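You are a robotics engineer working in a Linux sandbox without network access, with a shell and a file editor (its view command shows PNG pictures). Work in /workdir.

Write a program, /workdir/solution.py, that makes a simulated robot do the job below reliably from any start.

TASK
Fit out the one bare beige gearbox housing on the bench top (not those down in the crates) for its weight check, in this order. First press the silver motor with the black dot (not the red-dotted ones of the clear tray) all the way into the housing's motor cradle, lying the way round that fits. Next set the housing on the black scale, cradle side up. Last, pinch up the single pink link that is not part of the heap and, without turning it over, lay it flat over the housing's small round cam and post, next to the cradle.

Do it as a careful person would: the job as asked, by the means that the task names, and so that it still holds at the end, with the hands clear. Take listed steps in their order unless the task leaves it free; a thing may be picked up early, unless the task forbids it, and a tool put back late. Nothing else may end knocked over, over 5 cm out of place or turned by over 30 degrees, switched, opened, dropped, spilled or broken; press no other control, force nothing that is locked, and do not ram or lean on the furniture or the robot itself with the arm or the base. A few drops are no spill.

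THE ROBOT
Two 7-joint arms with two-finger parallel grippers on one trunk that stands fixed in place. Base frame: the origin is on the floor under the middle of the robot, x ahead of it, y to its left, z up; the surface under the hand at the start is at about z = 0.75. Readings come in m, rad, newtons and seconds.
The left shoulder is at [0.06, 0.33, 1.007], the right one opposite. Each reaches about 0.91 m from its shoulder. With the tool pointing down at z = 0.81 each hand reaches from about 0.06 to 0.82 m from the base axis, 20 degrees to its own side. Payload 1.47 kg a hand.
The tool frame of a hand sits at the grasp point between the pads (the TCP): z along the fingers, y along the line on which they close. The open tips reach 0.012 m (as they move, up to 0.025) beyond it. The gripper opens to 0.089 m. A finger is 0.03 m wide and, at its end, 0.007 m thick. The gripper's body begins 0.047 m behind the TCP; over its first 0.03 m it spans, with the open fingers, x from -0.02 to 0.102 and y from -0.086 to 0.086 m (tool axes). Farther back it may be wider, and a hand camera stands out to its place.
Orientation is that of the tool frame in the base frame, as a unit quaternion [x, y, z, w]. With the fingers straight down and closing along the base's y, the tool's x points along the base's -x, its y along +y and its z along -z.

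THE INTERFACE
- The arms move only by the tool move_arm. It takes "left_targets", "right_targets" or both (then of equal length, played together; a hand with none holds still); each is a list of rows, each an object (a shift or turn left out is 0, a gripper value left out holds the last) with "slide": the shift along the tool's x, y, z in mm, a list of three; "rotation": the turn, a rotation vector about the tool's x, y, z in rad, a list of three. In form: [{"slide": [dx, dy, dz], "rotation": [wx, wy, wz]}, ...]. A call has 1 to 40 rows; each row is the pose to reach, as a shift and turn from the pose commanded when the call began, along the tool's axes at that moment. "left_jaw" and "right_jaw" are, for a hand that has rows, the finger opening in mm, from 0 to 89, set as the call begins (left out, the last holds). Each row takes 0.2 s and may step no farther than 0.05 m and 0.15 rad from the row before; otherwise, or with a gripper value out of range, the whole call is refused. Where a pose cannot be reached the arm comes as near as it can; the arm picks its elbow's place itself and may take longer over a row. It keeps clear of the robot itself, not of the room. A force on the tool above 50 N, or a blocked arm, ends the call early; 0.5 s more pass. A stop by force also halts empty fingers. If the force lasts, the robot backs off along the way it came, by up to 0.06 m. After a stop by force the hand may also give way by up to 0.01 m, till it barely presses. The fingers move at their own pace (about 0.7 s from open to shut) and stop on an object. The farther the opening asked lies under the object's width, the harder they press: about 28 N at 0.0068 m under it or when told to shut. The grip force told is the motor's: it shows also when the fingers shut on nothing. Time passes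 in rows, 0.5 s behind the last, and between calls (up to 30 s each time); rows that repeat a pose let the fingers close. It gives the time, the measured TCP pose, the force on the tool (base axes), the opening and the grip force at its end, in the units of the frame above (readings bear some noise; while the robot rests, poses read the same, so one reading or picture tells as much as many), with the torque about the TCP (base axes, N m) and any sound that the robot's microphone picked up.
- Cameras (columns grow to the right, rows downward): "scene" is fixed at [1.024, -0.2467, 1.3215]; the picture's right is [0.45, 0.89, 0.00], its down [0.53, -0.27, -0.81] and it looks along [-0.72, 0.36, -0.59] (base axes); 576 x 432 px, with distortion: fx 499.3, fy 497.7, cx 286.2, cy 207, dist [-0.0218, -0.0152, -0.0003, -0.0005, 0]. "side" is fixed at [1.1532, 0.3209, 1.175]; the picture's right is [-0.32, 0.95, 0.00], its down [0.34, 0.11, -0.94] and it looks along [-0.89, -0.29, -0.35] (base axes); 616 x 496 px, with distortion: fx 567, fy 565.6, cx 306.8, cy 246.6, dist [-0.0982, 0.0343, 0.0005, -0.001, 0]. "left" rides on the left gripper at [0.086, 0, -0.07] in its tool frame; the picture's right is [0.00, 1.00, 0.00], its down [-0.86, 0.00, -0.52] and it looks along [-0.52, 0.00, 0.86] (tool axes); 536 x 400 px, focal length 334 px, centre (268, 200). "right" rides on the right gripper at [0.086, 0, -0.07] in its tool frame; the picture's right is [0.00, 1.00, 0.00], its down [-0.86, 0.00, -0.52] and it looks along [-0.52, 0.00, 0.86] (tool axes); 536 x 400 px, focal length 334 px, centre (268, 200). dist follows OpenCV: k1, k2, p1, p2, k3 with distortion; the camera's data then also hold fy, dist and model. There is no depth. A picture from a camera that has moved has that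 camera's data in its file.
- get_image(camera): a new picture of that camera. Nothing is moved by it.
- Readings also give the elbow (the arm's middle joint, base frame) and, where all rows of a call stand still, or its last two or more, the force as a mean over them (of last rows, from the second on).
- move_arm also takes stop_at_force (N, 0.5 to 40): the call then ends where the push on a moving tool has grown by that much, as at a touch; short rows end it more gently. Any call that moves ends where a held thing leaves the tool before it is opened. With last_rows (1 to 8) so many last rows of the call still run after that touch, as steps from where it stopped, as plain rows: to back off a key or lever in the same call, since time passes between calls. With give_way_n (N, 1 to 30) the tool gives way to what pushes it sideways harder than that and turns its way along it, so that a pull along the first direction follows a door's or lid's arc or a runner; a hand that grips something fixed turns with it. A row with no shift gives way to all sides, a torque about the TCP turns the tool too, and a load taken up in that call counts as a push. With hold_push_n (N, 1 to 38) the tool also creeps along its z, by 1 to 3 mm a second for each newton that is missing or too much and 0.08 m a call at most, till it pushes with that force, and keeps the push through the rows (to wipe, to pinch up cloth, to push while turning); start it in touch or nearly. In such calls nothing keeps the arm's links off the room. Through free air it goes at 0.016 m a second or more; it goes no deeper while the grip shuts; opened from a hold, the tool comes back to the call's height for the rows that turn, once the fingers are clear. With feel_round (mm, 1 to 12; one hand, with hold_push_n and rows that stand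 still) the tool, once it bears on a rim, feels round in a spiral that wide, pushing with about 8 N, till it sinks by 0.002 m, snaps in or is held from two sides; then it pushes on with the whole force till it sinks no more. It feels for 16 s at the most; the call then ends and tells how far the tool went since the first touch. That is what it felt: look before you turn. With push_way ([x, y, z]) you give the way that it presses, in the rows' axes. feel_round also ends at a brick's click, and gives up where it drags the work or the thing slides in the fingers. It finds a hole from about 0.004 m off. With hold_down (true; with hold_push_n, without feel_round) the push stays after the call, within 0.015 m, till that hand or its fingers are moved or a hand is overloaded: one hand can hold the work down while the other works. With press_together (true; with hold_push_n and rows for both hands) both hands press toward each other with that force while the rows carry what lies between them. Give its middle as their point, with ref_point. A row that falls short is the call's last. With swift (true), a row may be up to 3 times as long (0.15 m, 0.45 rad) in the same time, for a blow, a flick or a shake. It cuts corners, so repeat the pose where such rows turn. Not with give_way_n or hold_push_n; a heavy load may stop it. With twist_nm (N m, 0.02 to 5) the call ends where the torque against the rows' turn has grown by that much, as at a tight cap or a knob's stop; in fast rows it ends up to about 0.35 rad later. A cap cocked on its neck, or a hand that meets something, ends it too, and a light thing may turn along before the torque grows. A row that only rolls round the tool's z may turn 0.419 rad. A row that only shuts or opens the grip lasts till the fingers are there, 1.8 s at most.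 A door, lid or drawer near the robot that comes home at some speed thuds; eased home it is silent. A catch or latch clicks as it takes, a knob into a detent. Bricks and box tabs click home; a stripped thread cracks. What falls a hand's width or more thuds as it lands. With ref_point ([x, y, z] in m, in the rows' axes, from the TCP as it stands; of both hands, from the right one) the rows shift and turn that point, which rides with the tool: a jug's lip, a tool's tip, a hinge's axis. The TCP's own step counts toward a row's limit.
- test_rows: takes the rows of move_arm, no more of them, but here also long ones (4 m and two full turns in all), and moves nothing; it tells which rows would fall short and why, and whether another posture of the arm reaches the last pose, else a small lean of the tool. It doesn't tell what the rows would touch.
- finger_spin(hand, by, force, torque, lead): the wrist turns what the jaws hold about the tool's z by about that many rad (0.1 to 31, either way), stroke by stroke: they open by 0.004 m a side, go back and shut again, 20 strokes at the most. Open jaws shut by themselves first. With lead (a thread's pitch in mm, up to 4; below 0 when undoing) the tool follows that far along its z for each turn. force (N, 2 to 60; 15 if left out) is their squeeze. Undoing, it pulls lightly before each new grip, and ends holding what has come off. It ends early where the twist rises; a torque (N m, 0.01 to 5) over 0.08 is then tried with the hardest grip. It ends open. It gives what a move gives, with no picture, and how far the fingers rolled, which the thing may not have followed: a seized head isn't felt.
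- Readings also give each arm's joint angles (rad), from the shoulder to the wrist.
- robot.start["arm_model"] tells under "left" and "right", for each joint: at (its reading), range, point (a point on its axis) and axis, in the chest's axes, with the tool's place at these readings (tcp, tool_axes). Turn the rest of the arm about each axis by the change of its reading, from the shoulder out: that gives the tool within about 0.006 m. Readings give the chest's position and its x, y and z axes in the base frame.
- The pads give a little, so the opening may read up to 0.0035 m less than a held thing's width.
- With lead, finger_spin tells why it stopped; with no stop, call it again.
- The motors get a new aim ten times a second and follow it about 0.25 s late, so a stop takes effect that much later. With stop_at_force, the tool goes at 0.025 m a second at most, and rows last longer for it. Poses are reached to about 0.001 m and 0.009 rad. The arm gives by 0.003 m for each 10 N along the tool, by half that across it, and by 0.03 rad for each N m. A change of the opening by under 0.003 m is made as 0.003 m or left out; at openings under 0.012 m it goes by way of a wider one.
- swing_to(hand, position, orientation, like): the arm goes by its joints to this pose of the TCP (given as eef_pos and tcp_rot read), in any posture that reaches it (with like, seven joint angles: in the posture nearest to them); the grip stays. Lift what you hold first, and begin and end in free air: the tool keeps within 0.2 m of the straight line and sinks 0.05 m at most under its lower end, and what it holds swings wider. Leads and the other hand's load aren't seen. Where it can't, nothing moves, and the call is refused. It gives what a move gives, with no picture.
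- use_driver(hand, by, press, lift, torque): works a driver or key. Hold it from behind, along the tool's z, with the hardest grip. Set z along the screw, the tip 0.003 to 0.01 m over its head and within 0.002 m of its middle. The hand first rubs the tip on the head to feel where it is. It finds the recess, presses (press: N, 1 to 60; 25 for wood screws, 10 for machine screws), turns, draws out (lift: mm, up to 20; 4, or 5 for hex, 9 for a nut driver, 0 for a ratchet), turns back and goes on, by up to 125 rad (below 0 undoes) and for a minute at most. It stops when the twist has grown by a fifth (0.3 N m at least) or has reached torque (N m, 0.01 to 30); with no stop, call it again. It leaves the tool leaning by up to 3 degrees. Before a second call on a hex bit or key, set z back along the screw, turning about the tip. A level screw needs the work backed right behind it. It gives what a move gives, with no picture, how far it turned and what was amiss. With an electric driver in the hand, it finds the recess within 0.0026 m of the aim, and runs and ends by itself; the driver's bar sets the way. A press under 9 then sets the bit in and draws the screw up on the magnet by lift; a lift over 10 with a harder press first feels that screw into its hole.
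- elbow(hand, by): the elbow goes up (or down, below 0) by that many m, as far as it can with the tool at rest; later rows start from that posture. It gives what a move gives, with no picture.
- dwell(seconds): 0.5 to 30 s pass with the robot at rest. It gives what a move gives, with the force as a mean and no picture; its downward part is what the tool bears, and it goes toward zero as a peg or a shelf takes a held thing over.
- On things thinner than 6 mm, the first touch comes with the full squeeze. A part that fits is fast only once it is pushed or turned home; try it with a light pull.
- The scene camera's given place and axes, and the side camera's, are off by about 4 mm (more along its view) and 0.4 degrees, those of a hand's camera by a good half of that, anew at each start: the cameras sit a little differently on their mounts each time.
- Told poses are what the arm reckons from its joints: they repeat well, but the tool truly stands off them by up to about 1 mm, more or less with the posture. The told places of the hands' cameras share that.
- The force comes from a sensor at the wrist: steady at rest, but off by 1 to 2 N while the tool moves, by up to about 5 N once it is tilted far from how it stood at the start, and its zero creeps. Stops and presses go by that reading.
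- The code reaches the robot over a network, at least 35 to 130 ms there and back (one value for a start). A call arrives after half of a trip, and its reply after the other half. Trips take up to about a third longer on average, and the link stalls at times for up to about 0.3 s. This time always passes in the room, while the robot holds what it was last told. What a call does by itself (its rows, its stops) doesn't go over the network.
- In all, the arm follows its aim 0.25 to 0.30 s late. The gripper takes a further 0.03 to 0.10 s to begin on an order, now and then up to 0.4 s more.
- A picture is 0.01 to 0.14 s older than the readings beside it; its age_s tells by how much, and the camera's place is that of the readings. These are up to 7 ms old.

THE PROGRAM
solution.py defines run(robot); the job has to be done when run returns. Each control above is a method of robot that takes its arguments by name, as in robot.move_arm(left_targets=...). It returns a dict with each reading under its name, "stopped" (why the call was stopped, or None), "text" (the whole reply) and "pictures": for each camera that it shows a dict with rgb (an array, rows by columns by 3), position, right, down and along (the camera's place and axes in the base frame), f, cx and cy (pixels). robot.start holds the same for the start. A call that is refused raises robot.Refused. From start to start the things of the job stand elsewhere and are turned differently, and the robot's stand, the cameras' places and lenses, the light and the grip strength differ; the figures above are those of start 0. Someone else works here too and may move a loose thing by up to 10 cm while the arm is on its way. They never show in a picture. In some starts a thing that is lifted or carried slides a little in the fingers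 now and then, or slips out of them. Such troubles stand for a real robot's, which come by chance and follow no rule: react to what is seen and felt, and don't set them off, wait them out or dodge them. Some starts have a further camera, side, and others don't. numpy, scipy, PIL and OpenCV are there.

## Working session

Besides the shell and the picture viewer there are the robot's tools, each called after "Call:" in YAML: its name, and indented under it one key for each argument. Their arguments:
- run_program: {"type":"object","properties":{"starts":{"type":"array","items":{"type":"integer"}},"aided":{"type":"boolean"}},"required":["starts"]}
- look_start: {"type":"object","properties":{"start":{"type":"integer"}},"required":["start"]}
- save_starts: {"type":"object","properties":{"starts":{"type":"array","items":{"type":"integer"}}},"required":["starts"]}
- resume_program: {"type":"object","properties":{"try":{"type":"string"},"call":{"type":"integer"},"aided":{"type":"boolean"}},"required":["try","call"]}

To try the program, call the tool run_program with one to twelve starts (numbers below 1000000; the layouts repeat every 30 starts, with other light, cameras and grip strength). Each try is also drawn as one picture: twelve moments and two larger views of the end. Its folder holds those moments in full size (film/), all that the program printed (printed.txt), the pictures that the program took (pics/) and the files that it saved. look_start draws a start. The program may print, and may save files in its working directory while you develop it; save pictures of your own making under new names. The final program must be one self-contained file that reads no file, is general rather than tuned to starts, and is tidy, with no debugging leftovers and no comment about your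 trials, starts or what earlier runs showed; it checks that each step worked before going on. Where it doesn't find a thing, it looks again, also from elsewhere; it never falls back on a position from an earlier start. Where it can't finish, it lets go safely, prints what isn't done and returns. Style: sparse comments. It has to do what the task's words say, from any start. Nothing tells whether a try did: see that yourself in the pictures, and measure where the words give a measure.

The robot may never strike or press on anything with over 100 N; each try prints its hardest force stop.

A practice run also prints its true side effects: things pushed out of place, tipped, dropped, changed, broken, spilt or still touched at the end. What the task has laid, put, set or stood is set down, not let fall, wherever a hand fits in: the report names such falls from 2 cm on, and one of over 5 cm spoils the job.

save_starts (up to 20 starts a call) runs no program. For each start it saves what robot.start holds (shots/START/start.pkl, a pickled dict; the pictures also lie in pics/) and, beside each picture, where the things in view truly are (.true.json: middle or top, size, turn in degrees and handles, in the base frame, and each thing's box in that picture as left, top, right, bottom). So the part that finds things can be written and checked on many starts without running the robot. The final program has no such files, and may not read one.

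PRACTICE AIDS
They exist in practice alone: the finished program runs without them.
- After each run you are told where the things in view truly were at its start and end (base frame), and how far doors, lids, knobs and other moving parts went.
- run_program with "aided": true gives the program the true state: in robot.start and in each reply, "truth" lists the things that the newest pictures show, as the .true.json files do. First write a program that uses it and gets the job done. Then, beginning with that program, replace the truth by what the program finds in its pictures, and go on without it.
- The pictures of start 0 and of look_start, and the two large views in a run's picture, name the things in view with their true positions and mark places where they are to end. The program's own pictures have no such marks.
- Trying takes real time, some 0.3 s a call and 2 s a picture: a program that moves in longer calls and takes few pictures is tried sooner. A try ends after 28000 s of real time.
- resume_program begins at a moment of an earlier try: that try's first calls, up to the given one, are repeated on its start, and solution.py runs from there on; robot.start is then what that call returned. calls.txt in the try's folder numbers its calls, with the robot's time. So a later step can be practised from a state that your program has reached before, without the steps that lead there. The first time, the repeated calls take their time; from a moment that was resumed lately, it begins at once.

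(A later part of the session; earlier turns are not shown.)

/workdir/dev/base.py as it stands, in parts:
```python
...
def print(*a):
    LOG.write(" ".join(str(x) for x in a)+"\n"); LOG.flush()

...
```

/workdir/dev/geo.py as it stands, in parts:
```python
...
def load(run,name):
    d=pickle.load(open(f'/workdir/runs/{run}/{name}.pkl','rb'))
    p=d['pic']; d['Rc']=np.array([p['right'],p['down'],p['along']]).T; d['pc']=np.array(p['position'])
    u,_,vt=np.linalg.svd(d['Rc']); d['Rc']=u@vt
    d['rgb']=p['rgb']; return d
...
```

```bash
cd /workdir/dev; cat > p1_vision.py <<'E'
"""Fit the motor into the gearbox housing, set the housing on the scale and lay the link on it.

Lengths are in mm and poses are 4x4 matrices. Parts are located by fitting edge models of them to
the hand cameras' pictures; each camera is calibrated against its own fingers.
"""
import cv2
import numpy as np
from scipy.spatial.transform import Rotation

UP = np.array([0.0, 0.0, 1.0])
LUMA, WARM, PINK = 0, 1, 2


def frame(p=(0, 0, 0), rotvec=(0, 0, 0)):
    t = np.eye(4)
    t[:3, :3] = Rotation.from_rotvec(rotvec).as_matrix()
    t[:3, 3] = p
    return t


def flat(x, y, z, yaw):
    return frame((x, y, z), (0, 0, yaw))


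def inv(t):
    out = np.eye(4)
    out[:3, :3] = t[:3, :3].T
    out[:3, 3] = -t[:3, :3].T @ t[:3, 3]
    return out


def apply(t, points):
    return np.asarray(points, float) @ t[:3, :3].T + t[:3, 3]


def rotvec_of(t):
    return Rotation.from_matrix(t[:3, :3]).as_rotvec()


def yaw_of(t):
    return np.arctan2(t[1, 0], t[0, 0])


def tilt_of(t):
    return np.arccos(np.clip(abs(t[2, 2]), 0, 1))


def wrap(angle):
    return (angle + np.pi) % (2 * np.pi) - np.pi


def unit(v):
    v = np.asarray(v, float)
    return v / (np.linalg.norm(v, axis=-1, keepdims=True) + 1e-12)


def pointing_down(x, y, z, heading):
    """Tool pose with the fingers down and the camera on the side that heading points to."""
    return flat(x, y, z, heading) @ frame(rotvec=(np.pi, 0, 0))


MOUNT_PITCH = 0.5436
MOUNT = frame((85.7, 0, -70.5), (0, -MOUNT_PITCH, 0)) @ flat(0, 0, 0, np.pi / 2)


def tip_reach(opening):
    """How far the finger tips stand beyond the TCP; they swing on 55 mm links."""
    return np.sqrt(55.0 ** 2 - (opening / 2 - 9.3) ** 2) - 29.6


# ---------------------------------------------------------------- edge models

def edges(points, tangents, normals, channel, signed=True):
    """Rows of point, tangent, the way in which the channel rises, channel, sign known, foot height."""
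    rows = np.zeros((len(points), 12))
    rows[:, :3], rows[:, 3:6], rows[:, 6:9] = points, unit(tangents), unit(normals)
    rows[:, 9], rows[:, 10], rows[:, 11] = channel, signed, np.nan
    return rows


def line(a, b, normal, channel=LUMA, signed=True, pitch=1.0):
    a, b = np.array(a, float), np.array(b, float)
    count = max(2, int(np.linalg.norm(b - a) / pitch) + 1)
    return edges(np.linspace(a, b, count), b - a, normal, channel, signed)


def x_edge(x, y0, y1, z, side, **options):
    return line((x, y0, z), (x, y1, z), (side, 0, 0), **options)


def y_edge(y, x0, x1, z, side, **options):
    return line((x0, y, z), (x1, y, z), (0, side, 0), **options)


def arc(x, y, z, r, side, start=0, end=360, channel=LUMA, signed=True, pitch=0.6):
    count = max(4, int(np.radians(end - start) * r / pitch))
    a = np.radians(start + (np.arange(count) + 0.5) * (end - start) / count)
    out = np.stack([np.cos(a), np.sin(a), 0 * a], -1)
    return edges((x, y, z) + r * out, np.cross(UP, out), side * out, channel, signed)


def outline(rows, channel, foot=0.0):
    """Make top edges of upright walls into a silhouette, seen at the foot where they face the camera."""
    rows = np.vstack(rows)
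    rows[:, 9], rows[:, 11] = channel, foot
    return rows


class Model:
    """Edges of a part and its height map, which tells the edges that are hidden."""

    def __init__(self, rows, height=None):
        self.rows = np.vstack(rows)
        self.height = height

    def seen_from(self, eye):
        rows = self.rows.copy()
        sil = ~np.isnan(rows[:, 11])
        facing = sil & (np.sum((eye - rows[:, :3]) * rows[:, 6:9], 1) < 0)
        rows[facing, 2] = rows[facing, 11]
        if self.height is None:
            return rows
        start = rows[:, :3] - 0.5 * sil[:, None] * rows[:, 6:9]
        ray = eye - start
        ray /= np.maximum(ray[:, 2:], 1e-3)
        rise = np.arange(-19.0, 19.0, 0.4)
        path = start[:, None] + rise[None, :, None] * ray[:, None]
        inside = (self.height(path[..., 0], path[..., 1]) > path[..., 2] + 0.15) & (path[..., 2] > 0)
        return rows[~(inside & (sil[:, None] | (rise > 0.7))).any(1)]


def height_map(shapes, half=70.0, cell=0.2):
    """shapes are (mask function, height) pairs; later ones overwrite earlier ones."""
    x, y = np.meshgrid(*[np.arange(-half, half, cell)] * 2)
    grid = np.zeros(x.shape, np.float32)
    for mask, z in shapes:
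        grid[mask(x, y)] = z

    def height(px, py):
        col, row = (np.clip(np.round((v + half) / cell), 0, len(grid) - 1).astype(int) for v in (px, py))
        return grid[row, col]
    return height


def box(x0, x1, y0, y1, r=0.0):
    return lambda x, y: np.hypot(x - np.clip(x, x0 + r, x1 - r), y - np.clip(y, y0 + r, y1 - r)) <= r


def disc(cx, cy, r):
    return lambda x, y: np.hypot(x - cx, y - cy) <= r


# ---------------------------------------------------------------- pictures

class View:
    """A hand camera's picture, with the poses of the camera and the tool when it was taken."""

    def __init__(self, picture, opening, correction=np.eye(4)):
        told = np.eye(4)
        axes = np.array([picture[k] for k in ("right", "down", "along")], float).T
        told[:3, :3] = Rotation.from_matrix(axes).as_matrix()
        told[:3, 3] = 1000 * np.asarray(picture["position"])
        self.tool = told @ inv(MOUNT)
        self.camera = told @ correction
        self.opening = opening
        self.f = picture["f"]
        self.centre = np.array([picture["cx"], picture["cy"]]) - 0.5
        rgb = cv2.GaussianBlur(np.asarray(picture["rgb"], np.float32), (0, 0), 0.5)
        self.size = np.array(rgb.shape[1::-1])
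        self.rgb = rgb * self.white_balance(rgb)
        r, g, b = np.moveaxis(self.rgb, -1, 0)
        self.channels = [np.ascontiguousarray(c, np.float32) for c in ((r + g + b) / 3, r - b, r + b - 2 * g)]
        self.fingers = self.finger_mask()

    @staticmethod
    def white_balance(rgb):
        pixels = rgb[::4, ::4].reshape(-1, 3)
        top = pixels.max(1)
        pale = pixels[(top - pixels.min(1) < 0.28 * top) & (top > 70) & (top < 250)]
        if len(pale) < 300:
            return np.ones(3, np.float32)
        tint = np.median(pale / pale.mean(1, keepdims=True), 0)
        return (1 / tint).astype(np.float32)

    def project(self, points):
        q = apply(inv(self.camera), points)
        return self.f * q[..., :2] / np.maximum(q[..., 2:], 1.0) + self.centre

    def hull_mask(self, solids, grow=2):
        mask = np.zeros(self.size[::-1], np.uint8)
        for corners in solids:
            pixels = np.clip(self.project(corners), -3000, 3000).astype(np.float32)
            cv2.fillConvexPoly(mask, np.round(cv2.convexHull(pixels)).astype(np.int32), 1)
        return cv2.dilate(mask, np.ones((2 * grow + 1,) * 2, np.uint8)) > 0

    def finger_mask(self):
        y, z = self.opening / 2, tip_reach(self.opening)
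        blocks = [(15, y + 2, y + 7, z, z - 40), (14, y, y + 2, z - 1, z - 40), (9, y + 2, y + 15, z - 10, z - 45)]
        solids = [corners_of(-x, x, s * y0, s * y1, z1, z0) for x, y0, y1, z0, z1 in blocks for s in (-1, 1)]
        for s in (-1, 1):
            knuckle = corners_of(-20, 20, s * (y + 1), s * (y + 21), z - 45, z - 31)
            solids.append(np.vstack([knuckle, corners_of(-20, 20, s * 12, s * 50, -50, -48)]))
        solids.append(corners_of(-30, 30, -60, 60, -60, -42))
        return self.hull_mask([apply(self.tool, s) for s in solids], grow=1)

    def covered(self, mask, pixels):
        inside = np.all((pixels > 2) & (pixels < self.size - 3), -1)
        cols, rows = np.moveaxis(np.clip(np.round(pixels), 0, self.size - 1).astype(int), -1, 0)
        return ~inside | mask[rows, cols]

    def sample(self, image, pixels):
        pixels = pixels.astype(np.float32)
        return cv2.remap(image, pixels[..., 0], pixels[..., 1], cv2.INTER_CUBIC, borderMode=cv2.BORDER_REPLICATE)


def corners_of(x0, x1, y0, y1, z0, z1):
    return np.array([(x, y, z) for x in (x0, x1) for y in (y0, y1) for z in (z0, z1)], float)


def match_edges(view, rows, pose, reach, mask):
    """For each model edge point, the nearest strong picture edge across it, within reach pixels."""
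    points = apply(pose, rows[:, :3])
    pixels = view.project(points)
    along = view.project(points + 0.2 * rows[:, 3:6] @ pose[:3, :3].T) - pixels
    side = view.project(points + 0.2 * rows[:, 6:9] @ pose[:3, :3].T) - pixels
    along = unit(along)
    across = along[:, ::-1] * (1, -1)
    across *= np.sign(np.sum(across * side, 1) + 1e-12)[:, None]
    keep = ~view.covered(mask, pixels)
    rows, pixels, along, across = rows[keep], pixels[keep], along[keep], across[keep]
    if not len(rows):
        return rows, pixels, across, np.zeros(0)
    steps = np.arange(-reach - 1, reach + 1.01, 0.25)
    probe = pixels[:, None] + steps[None, :, None] * across[:, None]
    profile = np.zeros(probe.shape[:2], np.float32)
    for channel in np.unique(rows[:, 9]).astype(int):
        own = rows[:, 9] == channel
        profile[own] = sum(view.sample(view.channels[channel], probe[own] + k * along[own, None])
                           for k in (-0.6, 0.6)) / 2
    level = view.sample(view.channels[LUMA], probe).mean(1, keepdims=True) + 25
    slope = (profile[:, 4:] - profile[:, :-4]) / level
    slope = np.where(rows[:, 10:11] > 0, slope, np.abs(slope))
    left, mid, right = slope[:, :-2], slope[:, 1:-1], slope[:, 2:]
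    steps = steps[3:-3]
    peak = (mid >= left) & (mid > right) & ~view.covered(mask, probe[:, 3:-3])
    merit = np.where(peak, mid, 0).clip(0) * np.exp(-0.5 * (steps / (0.8 * reach)) ** 2)
    pick = (np.arange(len(rows)), merit.argmax(1))
    bend = np.minimum(left[pick] - 2 * mid[pick] + right[pick], -1e-9)
    offset = steps[pick[1]] + 0.25 * np.clip(0.5 * (left[pick] - right[pick]) / bend, -1, 1)
    weight = np.where(merit[pick] > 0, np.clip((mid[pick] - 0.03) / 0.1, 0, 1), 0)
    return rows, pixels + offset[:, None] * across, across, weight


def fit_pose(sights, start, slack, reaches=(5, 3, 2, 1.5, 1.5), prior=None):
    """Fit a pose to (view, model, mask) sights. slack bounds its shift and turn from prior, in its own axes.

    Returns the pose and the share of the visible model edges that the pictures bear out.
    """
    pose = start.copy()
    prior = start if prior is None else prior
    stiffness = np.diag(1 / np.square(slack))
    share = 0.0
    for reach in reaches:
        matches = []
        for view, model, mask in sights:
            rows = model.seen_from(apply(inv(pose), view.camera[:3, 3]))
            matches.append((view, *match_edges(view, rows, pose, reach, mask)))
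        if sum(len(m[1]) for m in matches) < 12:
            return pose, 0.0
        for scale in np.geomspace(reach, max(0.3, reach / 5), 5):
            away = inv(prior) @ pose
            lhs, rhs = stiffness.copy(), stiffness @ np.r_[away[:3, 3], rotvec_of(away)]
            agreed = []
            for view, rows, found, across, weight in matches:
                to_camera = inv(view.camera) @ pose
                q = apply(to_camera, rows[:, :3])
                error = np.sum((view.f * q[:, :2] / q[:, 2:] + view.centre - found) * across, 1)
                pull = np.c_[across, -np.sum(across * q[:, :2], 1) / q[:, 2]] * view.f / q[:, 2:]
                pull = pull @ to_camera[:3, :3]
                jacobian = np.c_[pull, np.cross(rows[:, :3], pull)]
                w = weight / (1 + (error / scale) ** 2) ** 2 / 0.6 ** 2
                lhs += jacobian.T @ (w[:, None] * jacobian)
                rhs += jacobian.T @ (w * error)
                agreed.append(np.minimum(1, 2 * weight) * (np.abs(error) < 0.7))
            step = -np.linalg.solve(lhs, rhs)
            pose = pose @ frame(step[:3], step[3:])
            share = np.concatenate(agreed).mean()
    return pose, share
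E
cat > cal.py <<'E'
from p1_vision import *
import pickle
from scipy.optimize import least_squares
np.set_printoptions(precision=2,suppress=True,linewidth=160)
EB={'006_start0':[1.13,0.88,1.24,2.01,0.09,2.27],'006_start13':[-0.56,-2.07,0.25,4.48,-0.13,0.02],'006_start21':[-0.75,-0.6,1.35,0.13,-2.41,0]}
def corr(e): return frame(e[:3],np.array(e[3:])/1000)
def raw(run,name): return pickle.load(open(f'/workdir/runs/{run}/{name}.pkl','rb'))
def tr(d,name):
    for t in d['truth']:
        if t['name']==name: return flat(t['centre'][0]*1000,t['centre'][1]*1000,750,np.radians(t['yaw']))
def draw(v,model,pose,k=4,half=(60,45),mask=None,gam=0.7,c=None):
    rows=model.seen_from(apply(inv(pose),v.camera[:3,3])); uv=v.project(apply(pose,rows[:,:3]))
    if c is None: c=np.median(uv,0)
    x0,y0=int(c[0]-half[0]),int(c[1]-half[1])
    M=np.array([[1/k,0,x0+0.5/k-0.5],[0,1/k,y0+0.5/k-0.5]])
    im=cv2.warpAffine((255*(v.rgb.clip(0,255)/255)**gam).astype(np.uint8),M,(int(2*half[0]*k),int(2*half[1]*k)),flags=cv2.INTER_CUBIC|cv2.WARP_INVERSE_MAP)
    cov=v.covered(v.fingers if mask is None else mask,uv)
    for p,cv_,ch in zip(uv,cov,rows[:,9]):
        q=(p-[x0,y0]+0.5)*k-0.5
        cv2.circle(im,tuple(np.round(q*16).astype(int).tolist()),20,(255,0,255) if cv_ else [(0,255,0),(0,255,255),(0,80,255)][int(ch)],-1,cv2.LINE_AA,4)
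    return im
def sheet(name,ims,n):
    ims=list(ims)
    while len(ims)%n: ims.append(ims[0]*0)
    cv2.imwrite('/workdir/dev/'+name+'.png',np.vstack([np.hstack(ims[i:i+n]) for i in range(0,len(ims),n)])[...,::-1])
def tune(build,x0,items,names=None,reach=1.5,iters=3,prior=0.5):
    """items: (view,pose,mask,arg). build(x,arg)->Model. Linear update of the model parameters."""
    x=np.array(x0,float)
    for it in range(iters):
        J=[];e=[];w=[]
        for v,pose,mask,arg in items:
            eye=apply(inv(pose),v.camera[:3,3]); m=build(x,arg); n=len(m.rows)
            def allrows(m):
                h=m.height; m.height=None; r=m.seen_from(eye); m.height=h; return r
            full=allrows(m); rows,found,across,wt=match_edges(v,m.seen_from(eye),pose,reach,mask)
            if not len(rows): continue
            idx=np.abs(rows[:,None,:9]-full[None,:,:9]).sum(2).argmin(1)
            def err(r): return np.sum((v.project(apply(pose,r[idx,:3]))-found)*across,1)
            e0=err(full); Jk=[]
            for i in range(len(x)):
                xx=x.copy(); xx[i]+=1e-6; Jk.append((err(allrows(build(xx,arg)))-e0)/1e-6)
            J.append(np.array(Jk).T); e.append(e0); w.append(wt)
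        J=np.vstack(J); e=np.hstack(e); w=np.hstack(w); d=np.zeros(len(x))
        for sc in (1,0.7,0.5,0.4):
            ww=w/(1+((e+J@d)/sc)**2)**2
            d=-np.linalg.solve(J.T@(ww[:,None]*J)+np.eye(len(x))/prior**2*0.3,J.T@(ww*e)+(x-x0)/prior**2*0.3)
        x+=d
    print('med err px %.3f'%np.median(np.abs(e[w>0.3])), dict(zip(names or range(len(x)),x.round(2).tolist())))
    return x
E
cat > c_fing.py <<'E'
from cal import *
def build(x,w):
    xf,dz,yo,yi,zp,xp,xs,ys=x; y=w/2; z=tip_reach(w)+dz; rows=[]
    for s in (-1,1):
        rows+=[line((xf,s*(y+2.8),z),(xf,s*(y+6.2),z),(0,0,1),pitch=0.3),
               line((xf,s*(y+yo),z-1),(xf,s*(y+yo),z-11),(0,s,0)),
               line((11,s*(y+yi),z-zp),(-11,s*(y+yi),z-zp),(0,-s,0),pitch=1.5),
               line((-xp,s*(y+yi),z-5),(-xp,s*(y+yi),z-25),(0,-s,0),pitch=1.5)]
        if w<50: rows.append(line((xs,s*(y+10),z-ys),(xs,s*(y+12.5),z-ys),(0,0,1),pitch=0.3))
    return Model(rows)
items=[]
for r in EB:
    for a,w in ((89,88.8),(60,60),(40,40),(20,20),(15,15)):
        v=View(raw(r,'fl%d'%a)['pic'],w,corr(EB[r])); items.append((v,v.tool,v.fingers&False,w))
x0=[15,0,7,0,1,14,8,10]; N='xf dz yo yi zp xp xs ys'.split()
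x=tune(build,x0,items,N,reach=3,prior=1); x=tune(build,x,items,N,prior=1)
for k in range(3): tune(build,x,items[k*5:k*5+5],N,prior=1)
sheet('a',[draw(v,build(x,w),T,k=4,half=(70,55),mask=m,c=v.project(apply(T,(0,w/2-3*(w<50)*3,tip_reach(w)-4)))) for v,T,m,w in [items[i] for i in (0,2,3,5,7,9)]],3)
for r,k in zip(EB,range(3)):
  for sel in ((0,3),(0,1,2,3,4),(0,),(3,)):
    S=[]
    for v,T,m,w in [items[k*5+i] for i in sel]:
        u=View(raw(r,'fl%d'%round(w))['pic'],w); u.camera=MOUNT.copy(); S.append((u,build(x,w),m))
    T,q=fit_pose(S,np.eye(4),[1.5,1.5,1.5,.004,.004,.004],reaches=(12,6,3,1.5,1.5))
    E=inv(MOUNT)@inv(T)@MOUNT
    D=MOUNT@inv(E)@corr(EB[r])@inv(MOUNT)
    print(r,sel,E[:3,3],rotvec_of(E)*1000,'%.2f'%q,'tip err',apply(D,(0,0,25))-(0,0,25))
E
python3 c_fing.py
```

```text
med err px 0.256 {'xf': 16.05, 'dz': -3.17, 'yo': 6.92, 'yi': -0.03, 'zp': -1.09, 'xp': 14.17, 'xs': 8.26, 'ys': 9.19}
med err px 0.222 {'xf': 16.16, 'dz': -3.32, 'yo': 6.88, 'yi': -0.03, 'zp': -1.25, 'xp': 14.18, 'xs': 7.9, 'ys': 8.7}
med err px 0.156 {'xf': 15.98, 'dz': -3.14, 'yo': 6.88, 'yi': -0.0, 'zp': -1.03, 'xp': 14.46, 'xs': 7.79, 'ys': 8.84}
med err px 0.292 {'xf': 16.37, 'dz': -3.36, 'yo': 6.77, 'yi': -0.03, 'zp': -1.63, 'xp': 14.0, 'xs': 8.06, 'ys': 8.57}
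med err px 0.139 {'xf': 16.2, 'dz': -3.4, 'yo': 6.9, 'yi': -0.06, 'zp': -1.09, 'xp': 14.08, 'xs': 7.9, 'ys': 8.66}
006_start0 (0, 3) [1.03 0.49 1.33] [-1.02  0.68  3.08] 0.97 tip err [-0.    0.05 -0.02]
006_start0 (0, 1, 2, 3, 4) [1.07 0.53 1.2 ] [-0.62  0.34  3.12] 0.97 tip err [-0.07  0.05  0.08]
006_start0 (0,) [0.95 0.69 1.28] [1.21 1.17 3.01] 0.95 tip err [-0.06  0.06 -0.07]
006_start0 (3,) [1.03 0.64 1.18] [0.01 0.55 2.59] 0.99 tip err [-0.05  0.05  0.1 ]
006_start13 (0, 3) [-0.87 -2.89  0.18] [-3.31  1.84  1.92] 0.93 tip err [0.   0.11 0.3 ]
006_start13 (0, 1, 2, 3, 4) [-0.95 -2.8   0.02] [-2.8   2.75  2.56] 0.95 tip err [-0.05  0.09  0.44]
006_start13 (0,) [-0.86 -2.6   0.06] [-0.07  1.71  1.9 ] 0.87 tip err [-0.12  0.11  0.28]
006_start13 (3,) [-0.83 -2.43  0.07] [0.27 1.68 2.3 ] 0.98 tip err [-0.    0.1   0.33]
006_start21 (0, 3) [-0.82 -0.7   1.62] [-0.73 -1.42  0.6 ] 0.84 tip err [ 0.14 -0.04 -0.21]
006_start21 (0, 1, 2, 3, 4) [-0.86 -0.66  1.53] [-0.42 -0.98  0.81] 0.82 tip err [ 0.1  -0.05 -0.14]
006_start21 (0,) [-1.03 -0.61  1.59] [0.22 0.04 0.2 ] 0.87 tip err [ 0.1  -0.03 -0.22]
006_start21 (3,) [-0.9  -0.62  1.53] [-0.11 -0.36  1.5 ] 0.82 tip err [ 0.1  -0.07 -0.14]
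```

View /workdir/dev/a.png

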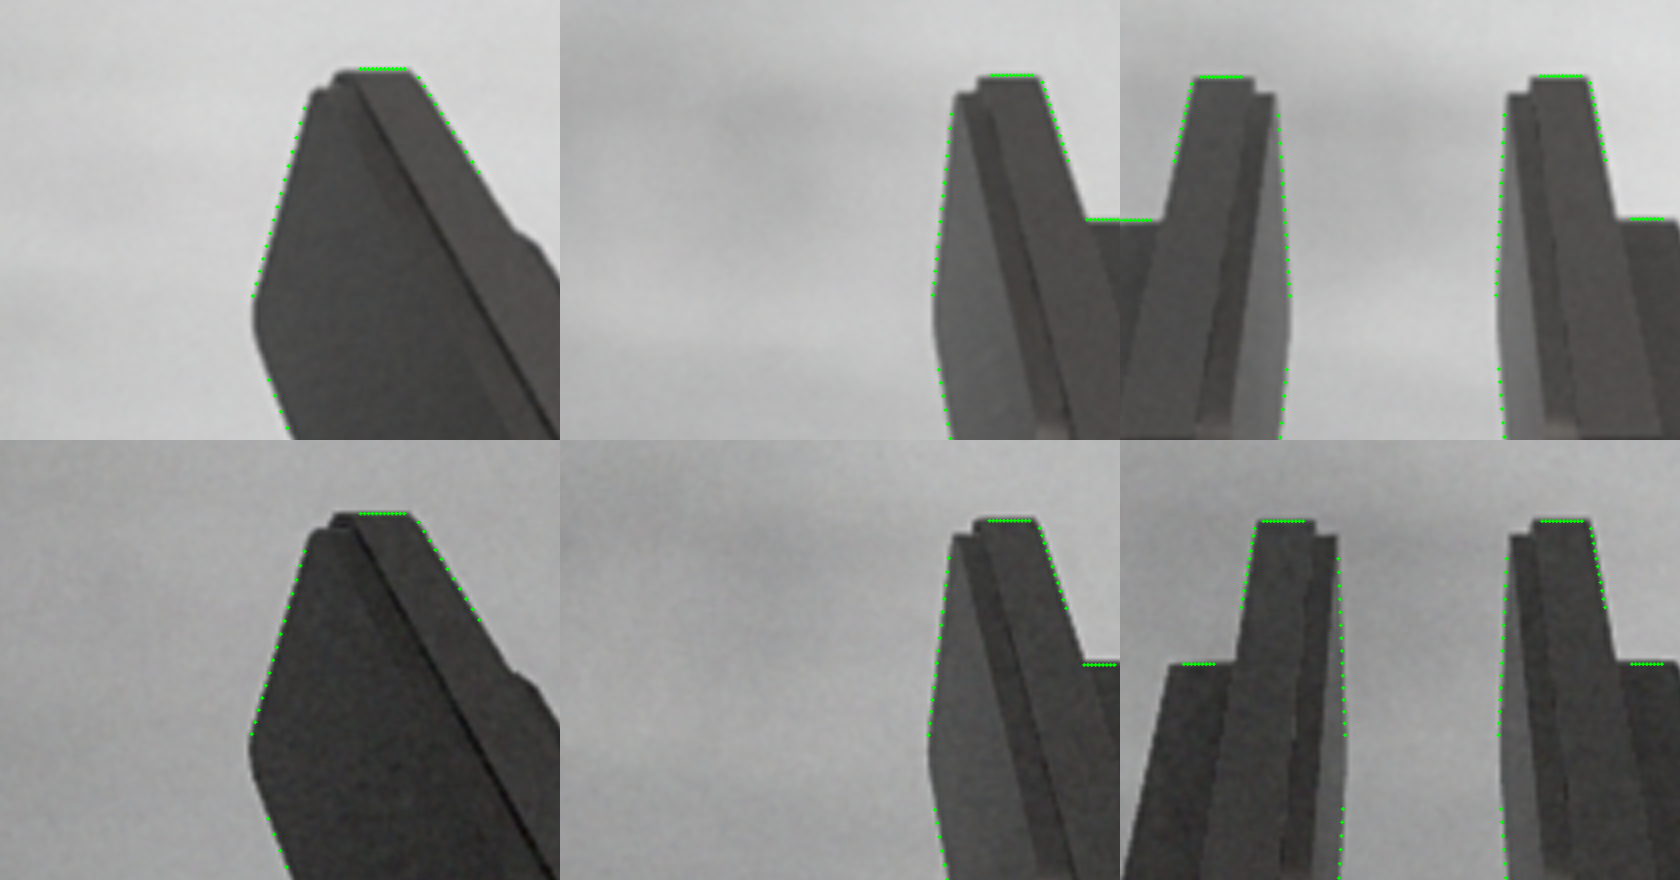

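```bash
cd /workdir; ls; ls dev runs; cat dev/p1_vision.py
```

```text
dev
pics
runs
shots
solution.py
start0
dev:
a.png
b.png
ba.pkl
ba.py
base.py
c_fing.py
cal.py
geo.py
p1_vision.py
sc0.png
sc1.png
sc2.png
summ.py
t1.py
t2.py
t3.py
t4.py

runs:
003_start0
004_start0
004_start2
004_start7
005_start0
005_start2
006_start0
006_start13
006_start21
007_start13
008_start13
"""Fit the motor into the gearbox housing, set the housing on the scale and lay the link on it.

Lengths are in mm and poses are 4x4 matrices. Parts are located by fitting edge models of them to
the hand cameras' pictures; each camera is calibrated against its own fingers.
"""
import cv2
import numpy as np
from scipy.spatial.transform import Rotation

UP = np.array([0.0, 0.0, 1.0])
LUMA, WARM, PINK = 0, 1, 2


def frame(p=(0, 0, 0), rotvec=(0, 0, 0)):
    t = np.eye(4)
    t[:3, :3] = Rotation.from_rotvec(rotvec).as_matrix()
    t[:3, 3] = p
    return t


def flat(x, y, z, yaw):
    return frame((x, y, z), (0, 0, yaw))


def inv(t):
    out = np.eye(4)
    out[:3, :3] = t[:3, :3].T
    out[:3, 3] = -t[:3, :3].T @ t[:3, 3]
    return out


def apply(t, points):
    return np.asarray(points, float) @ t[:3, :3].T + t[:3, 3]


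def rotvec_of(t):
    return Rotation.from_matrix(t[:3, :3]).as_rotvec()


def yaw_of(t):
    return np.arctan2(t[1, 0], t[0, 0])


def tilt_of(t):
    return np.arccos(np.clip(abs(t[2, 2]), 0, 1))


def wrap(angle):
    return (angle + np.pi) % (2 * np.pi) - np.pi


def unit(v):
    v = np.asarray(v, float)
    return v / (np.linalg.norm(v, axis=-1, keepdims=True) + 1e-12)


def pointing_down(x, y, z, heading):
    """Tool pose with the fingers down and the camera on the side that heading points to."""
    return flat(x, y, z, heading) @ frame(rotvec=(np.pi, 0, 0))


MOUNT_PITCH = 0.5436
MOUNT = frame((85.7, 0, -70.5), (0, -MOUNT_PITCH, 0)) @ flat(0, 0, 0, np.pi / 2)


def tip_reach(opening):
    """How far the finger tips stand beyond the TCP; they swing on 55 mm links."""
    return np.sqrt(55.0 ** 2 - (opening / 2 - 9.3) ** 2) - 29.6


# ---------------------------------------------------------------- edge models

def edges(points, tangents, normals, channel, signed=True):
    """Rows of point, tangent, the way in which the channel rises, channel, sign known, foot height."""
    rows = np.zeros((len(points), 12))
    rows[:, :3], rows[:, 3:6], rows[:, 6:9] = points, unit(tangents), unit(normals)
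    rows[:, 9], rows[:, 10], rows[:, 11] = channel, signed, np.nan
    return rows


def line(a, b, normal, channel=LUMA, signed=True, pitch=1.0):
    a, b = np.array(a, float), np.array(b, float)
    count = max(2, int(np.linalg.norm(b - a) / pitch) + 1)
    return edges(np.linspace(a, b, count), b - a, normal, channel, signed)


def x_edge(x, y0, y1, z, side, **options):
    return line((x, y0, z), (x, y1, z), (side, 0, 0), **options)


def y_edge(y, x0, x1, z, side, **options):
    return line((x0, y, z), (x1, y, z), (0, side, 0), **options)


def arc(x, y, z, r, side, start=0, end=360, channel=LUMA, signed=True, pitch=0.6):
    count = max(4, int(np.radians(end - start) * r / pitch))
    a = np.radians(start + (np.arange(count) + 0.5) * (end - start) / count)
    out = np.stack([np.cos(a), np.sin(a), 0 * a], -1)
    return edges((x, y, z) + r * out, np.cross(UP, out), side * out, channel, signed)


def outline(rows, channel, foot=0.0):
    """Make top edges of upright walls into a silhouette, seen at the foot where they face the camera."""
    rows = np.vstack(rows)
    rows[:, 9], rows[:, 11] = channel, foot
    return rows


class Model:
    """Edges of a part and its height map, which tells the edges that are hidden."""

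    def __init__(self, rows, height=None):
        self.rows = np.vstack(rows)
        self.height = height

    def seen_from(self, eye):
        rows = self.rows.copy()
        sil = ~np.isnan(rows[:, 11])
        facing = sil & (np.sum((eye - rows[:, :3]) * rows[:, 6:9], 1) < 0)
        rows[facing, 2] = rows[facing, 11]
        if self.height is None:
            return rows
        start = rows[:, :3] - 0.5 * sil[:, None] * rows[:, 6:9]
        ray = eye - start
        ray /= np.maximum(ray[:, 2:], 1e-3)
        rise = np.arange(-19.0, 19.0, 0.4)
        path = start[:, None] + rise[None, :, None] * ray[:, None]
        inside = (self.height(path[..., 0], path[..., 1]) > path[..., 2] + 0.15) & (path[..., 2] > 0)
        return rows[~(inside & (sil[:, None] | (rise > 0.7))).any(1)]


def height_map(shapes, half=70.0, cell=0.2):
    """shapes are (mask function, height) pairs; later ones overwrite earlier ones."""
    x, y = np.meshgrid(*[np.arange(-half, half, cell)] * 2)
    grid = np.zeros(x.shape, np.float32)
    for mask, z in shapes:
        grid[mask(x, y)] = z

    def height(px, py):
        col, row = (np.clip(np.round((v + half) / cell), 0, len(grid) - 1).astype(int) for v in (px, py))
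        return grid[row, col]
    return height


def box(x0, x1, y0, y1, r=0.0):
    return lambda x, y: np.hypot(x - np.clip(x, x0 + r, x1 - r), y - np.clip(y, y0 + r, y1 - r)) <= r


def disc(cx, cy, r):
    return lambda x, y: np.hypot(x - cx, y - cy) <= r


# ---------------------------------------------------------------- pictures

class View:
    """A hand camera's picture, with the poses of the camera and the tool when it was taken."""

    def __init__(self, picture, opening, correction=np.eye(4)):
        told = np.eye(4)
        axes = np.array([picture[k] for k in ("right", "down", "along")], float).T
        told[:3, :3] = Rotation.from_matrix(axes).as_matrix()
        told[:3, 3] = 1000 * np.asarray(picture["position"])
        self.tool = told @ inv(MOUNT)
        self.camera = told @ correction
        self.opening = opening
        self.f = picture["f"]
        self.centre = np.array([picture["cx"], picture["cy"]]) - 0.5
        rgb = cv2.GaussianBlur(np.asarray(picture["rgb"], np.float32), (0, 0), 0.5)
        self.size = np.array(rgb.shape[1::-1])
        self.rgb = rgb * self.white_balance(rgb)
        r, g, b = np.moveaxis(self.rgb, -1, 0)
        self.channels = [np.ascontiguousarray(c, np.float32) for c in ((r + g + b) / 3, r - b, r + b - 2 * g)]
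        self.fingers = self.finger_mask()

    @staticmethod
    def white_balance(rgb):
        pixels = rgb[::4, ::4].reshape(-1, 3)
        top = pixels.max(1)
        pale = pixels[(top - pixels.min(1) < 0.28 * top) & (top > 70) & (top < 250)]
        if len(pale) < 300:
            return np.ones(3, np.float32)
        tint = np.median(pale / pale.mean(1, keepdims=True), 0)
        return (1 / tint).astype(np.float32)

    def project(self, points):
        q = apply(inv(self.camera), points)
        return self.f * q[..., :2] / np.maximum(q[..., 2:], 1.0) + self.centre

    def hull_mask(self, solids, grow=2):
        mask = np.zeros(self.size[::-1], np.uint8)
        for corners in solids:
            pixels = np.clip(self.project(corners), -3000, 3000).astype(np.float32)
            cv2.fillConvexPoly(mask, np.round(cv2.convexHull(pixels)).astype(np.int32), 1)
        return cv2.dilate(mask, np.ones((2 * grow + 1,) * 2, np.uint8)) > 0

    def finger_mask(self):
        y, z = self.opening / 2, tip_reach(self.opening)
        blocks = [(15, y + 2, y + 7, z, z - 40), (14, y, y + 2, z - 1, z - 40), (9, y + 2, y + 15, z - 10, z - 45)]
        solids = [corners_of(-x, x, s * y0, s * y1, z1, z0) for x, y0, y1, z0, z1 in blocks for s in (-1, 1)]
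        for s in (-1, 1):
            knuckle = corners_of(-20, 20, s * (y + 1), s * (y + 21), z - 45, z - 31)
            solids.append(np.vstack([knuckle, corners_of(-20, 20, s * 12, s * 50, -50, -48)]))
        solids.append(corners_of(-30, 30, -60, 60, -60, -42))
        return self.hull_mask([apply(self.tool, s) for s in solids], grow=1)

    def covered(self, mask, pixels):
        inside = np.all((pixels > 2) & (pixels < self.size - 3), -1)
        cols, rows = np.moveaxis(np.clip(np.round(pixels), 0, self.size - 1).astype(int), -1, 0)
        return ~inside | mask[rows, cols]

    def sample(self, image, pixels):
        pixels = pixels.astype(np.float32)
        return cv2.remap(image, pixels[..., 0], pixels[..., 1], cv2.INTER_CUBIC, borderMode=cv2.BORDER_REPLICATE)


def corners_of(x0, x1, y0, y1, z0, z1):
    return np.array([(x, y, z) for x in (x0, x1) for y in (y0, y1) for z in (z0, z1)], float)


def match_edges(view, rows, pose, reach, mask):
    """For each model edge point, the nearest strong picture edge across it, within reach pixels."""
    points = apply(pose, rows[:, :3])
    pixels = view.project(points)
    along = view.project(points + 0.2 * rows[:, 3:6] @ pose[:3, :3].T) - pixels
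    side = view.project(points + 0.2 * rows[:, 6:9] @ pose[:3, :3].T) - pixels
    along = unit(along)
    across = along[:, ::-1] * (1, -1)
    across *= np.sign(np.sum(across * side, 1) + 1e-12)[:, None]
    keep = ~view.covered(mask, pixels)
    rows, pixels, along, across = rows[keep], pixels[keep], along[keep], across[keep]
    if not len(rows):
        return rows, pixels, across, np.zeros(0)
    steps = np.arange(-reach - 1, reach + 1.01, 0.25)
    probe = pixels[:, None] + steps[None, :, None] * across[:, None]
    profile = np.zeros(probe.shape[:2], np.float32)
    for channel in np.unique(rows[:, 9]).astype(int):
        own = rows[:, 9] == channel
        profile[own] = sum(view.sample(view.channels[channel], probe[own] + k * along[own, None])
                           for k in (-0.6, 0.6)) / 2
    level = view.sample(view.channels[LUMA], probe).mean(1, keepdims=True) + 25
    slope = (profile[:, 4:] - profile[:, :-4]) / level
    slope = np.where(rows[:, 10:11] > 0, slope, np.abs(slope))
    left, mid, right = slope[:, :-2], slope[:, 1:-1], slope[:, 2:]
    steps = steps[3:-3]
    peak = (mid >= left) & (mid > right) & ~view.covered(mask, probe[:, 3:-3])
    merit = np.where(peak, mid, 0).clip(0) * np.exp(-0.5 * (steps / (0.8 * reach)) ** 2)
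    pick = (np.arange(len(rows)), merit.argmax(1))
    bend = np.minimum(left[pick] - 2 * mid[pick] + right[pick], -1e-9)
    offset = steps[pick[1]] + 0.25 * np.clip(0.5 * (left[pick] - right[pick]) / bend, -1, 1)
    weight = np.where(merit[pick] > 0, np.clip((mid[pick] - 0.03) / 0.1, 0, 1), 0)
    return rows, pixels + offset[:, None] * across, across, weight


def fit_pose(sights, start, slack, reaches=(5, 3, 2, 1.5, 1.5), prior=None):
    """Fit a pose to (view, model, mask) sights. slack bounds its shift and turn from prior, in its own axes.

    Returns the pose and the share of the visible model edges that the pictures bear out.
    """
    pose = start.copy()
    prior = start if prior is None else prior
    stiffness = np.diag(1 / np.square(slack))
    share = 0.0
    for reach in reaches:
        matches = []
        for view, model, mask in sights:
            rows = model.seen_from(apply(inv(pose), view.camera[:3, 3]))
            matches.append((view, *match_edges(view, rows, pose, reach, mask)))
        if sum(len(m[1]) for m in matches) < 12:
            return pose, 0.0
        for scale in np.geomspace(reach, max(0.3, reach / 5), 5):
            away = inv(prior) @ pose
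            lhs, rhs = stiffness.copy(), stiffness @ np.r_[away[:3, 3], rotvec_of(away)]
            agreed = []
            for view, rows, found, across, weight in matches:
                to_camera = inv(view.camera) @ pose
                q = apply(to_camera, rows[:, :3])
                error = np.sum((view.f * q[:, :2] / q[:, 2:] + view.centre - found) * across, 1)
                pull = np.c_[across, -np.sum(across * q[:, :2], 1) / q[:, 2]] * view.f / q[:, 2:]
                pull = pull @ to_camera[:3, :3]
                jacobian = np.c_[pull, np.cross(rows[:, :3], pull)]
                w = weight / (1 + (error / scale) ** 2) ** 2 / 0.6 ** 2
                lhs += jacobian.T @ (w[:, None] * jacobian)
                rhs += jacobian.T @ (w * error)
                agreed.append(np.minimum(1, 2 * weight) * (np.abs(error) < 0.7))
            step = -np.linalg.solve(lhs, rhs)
            pose = pose @ frame(step[:3], step[3:])
            share = np.concatenate(agreed).mean()
    return pose, share
```

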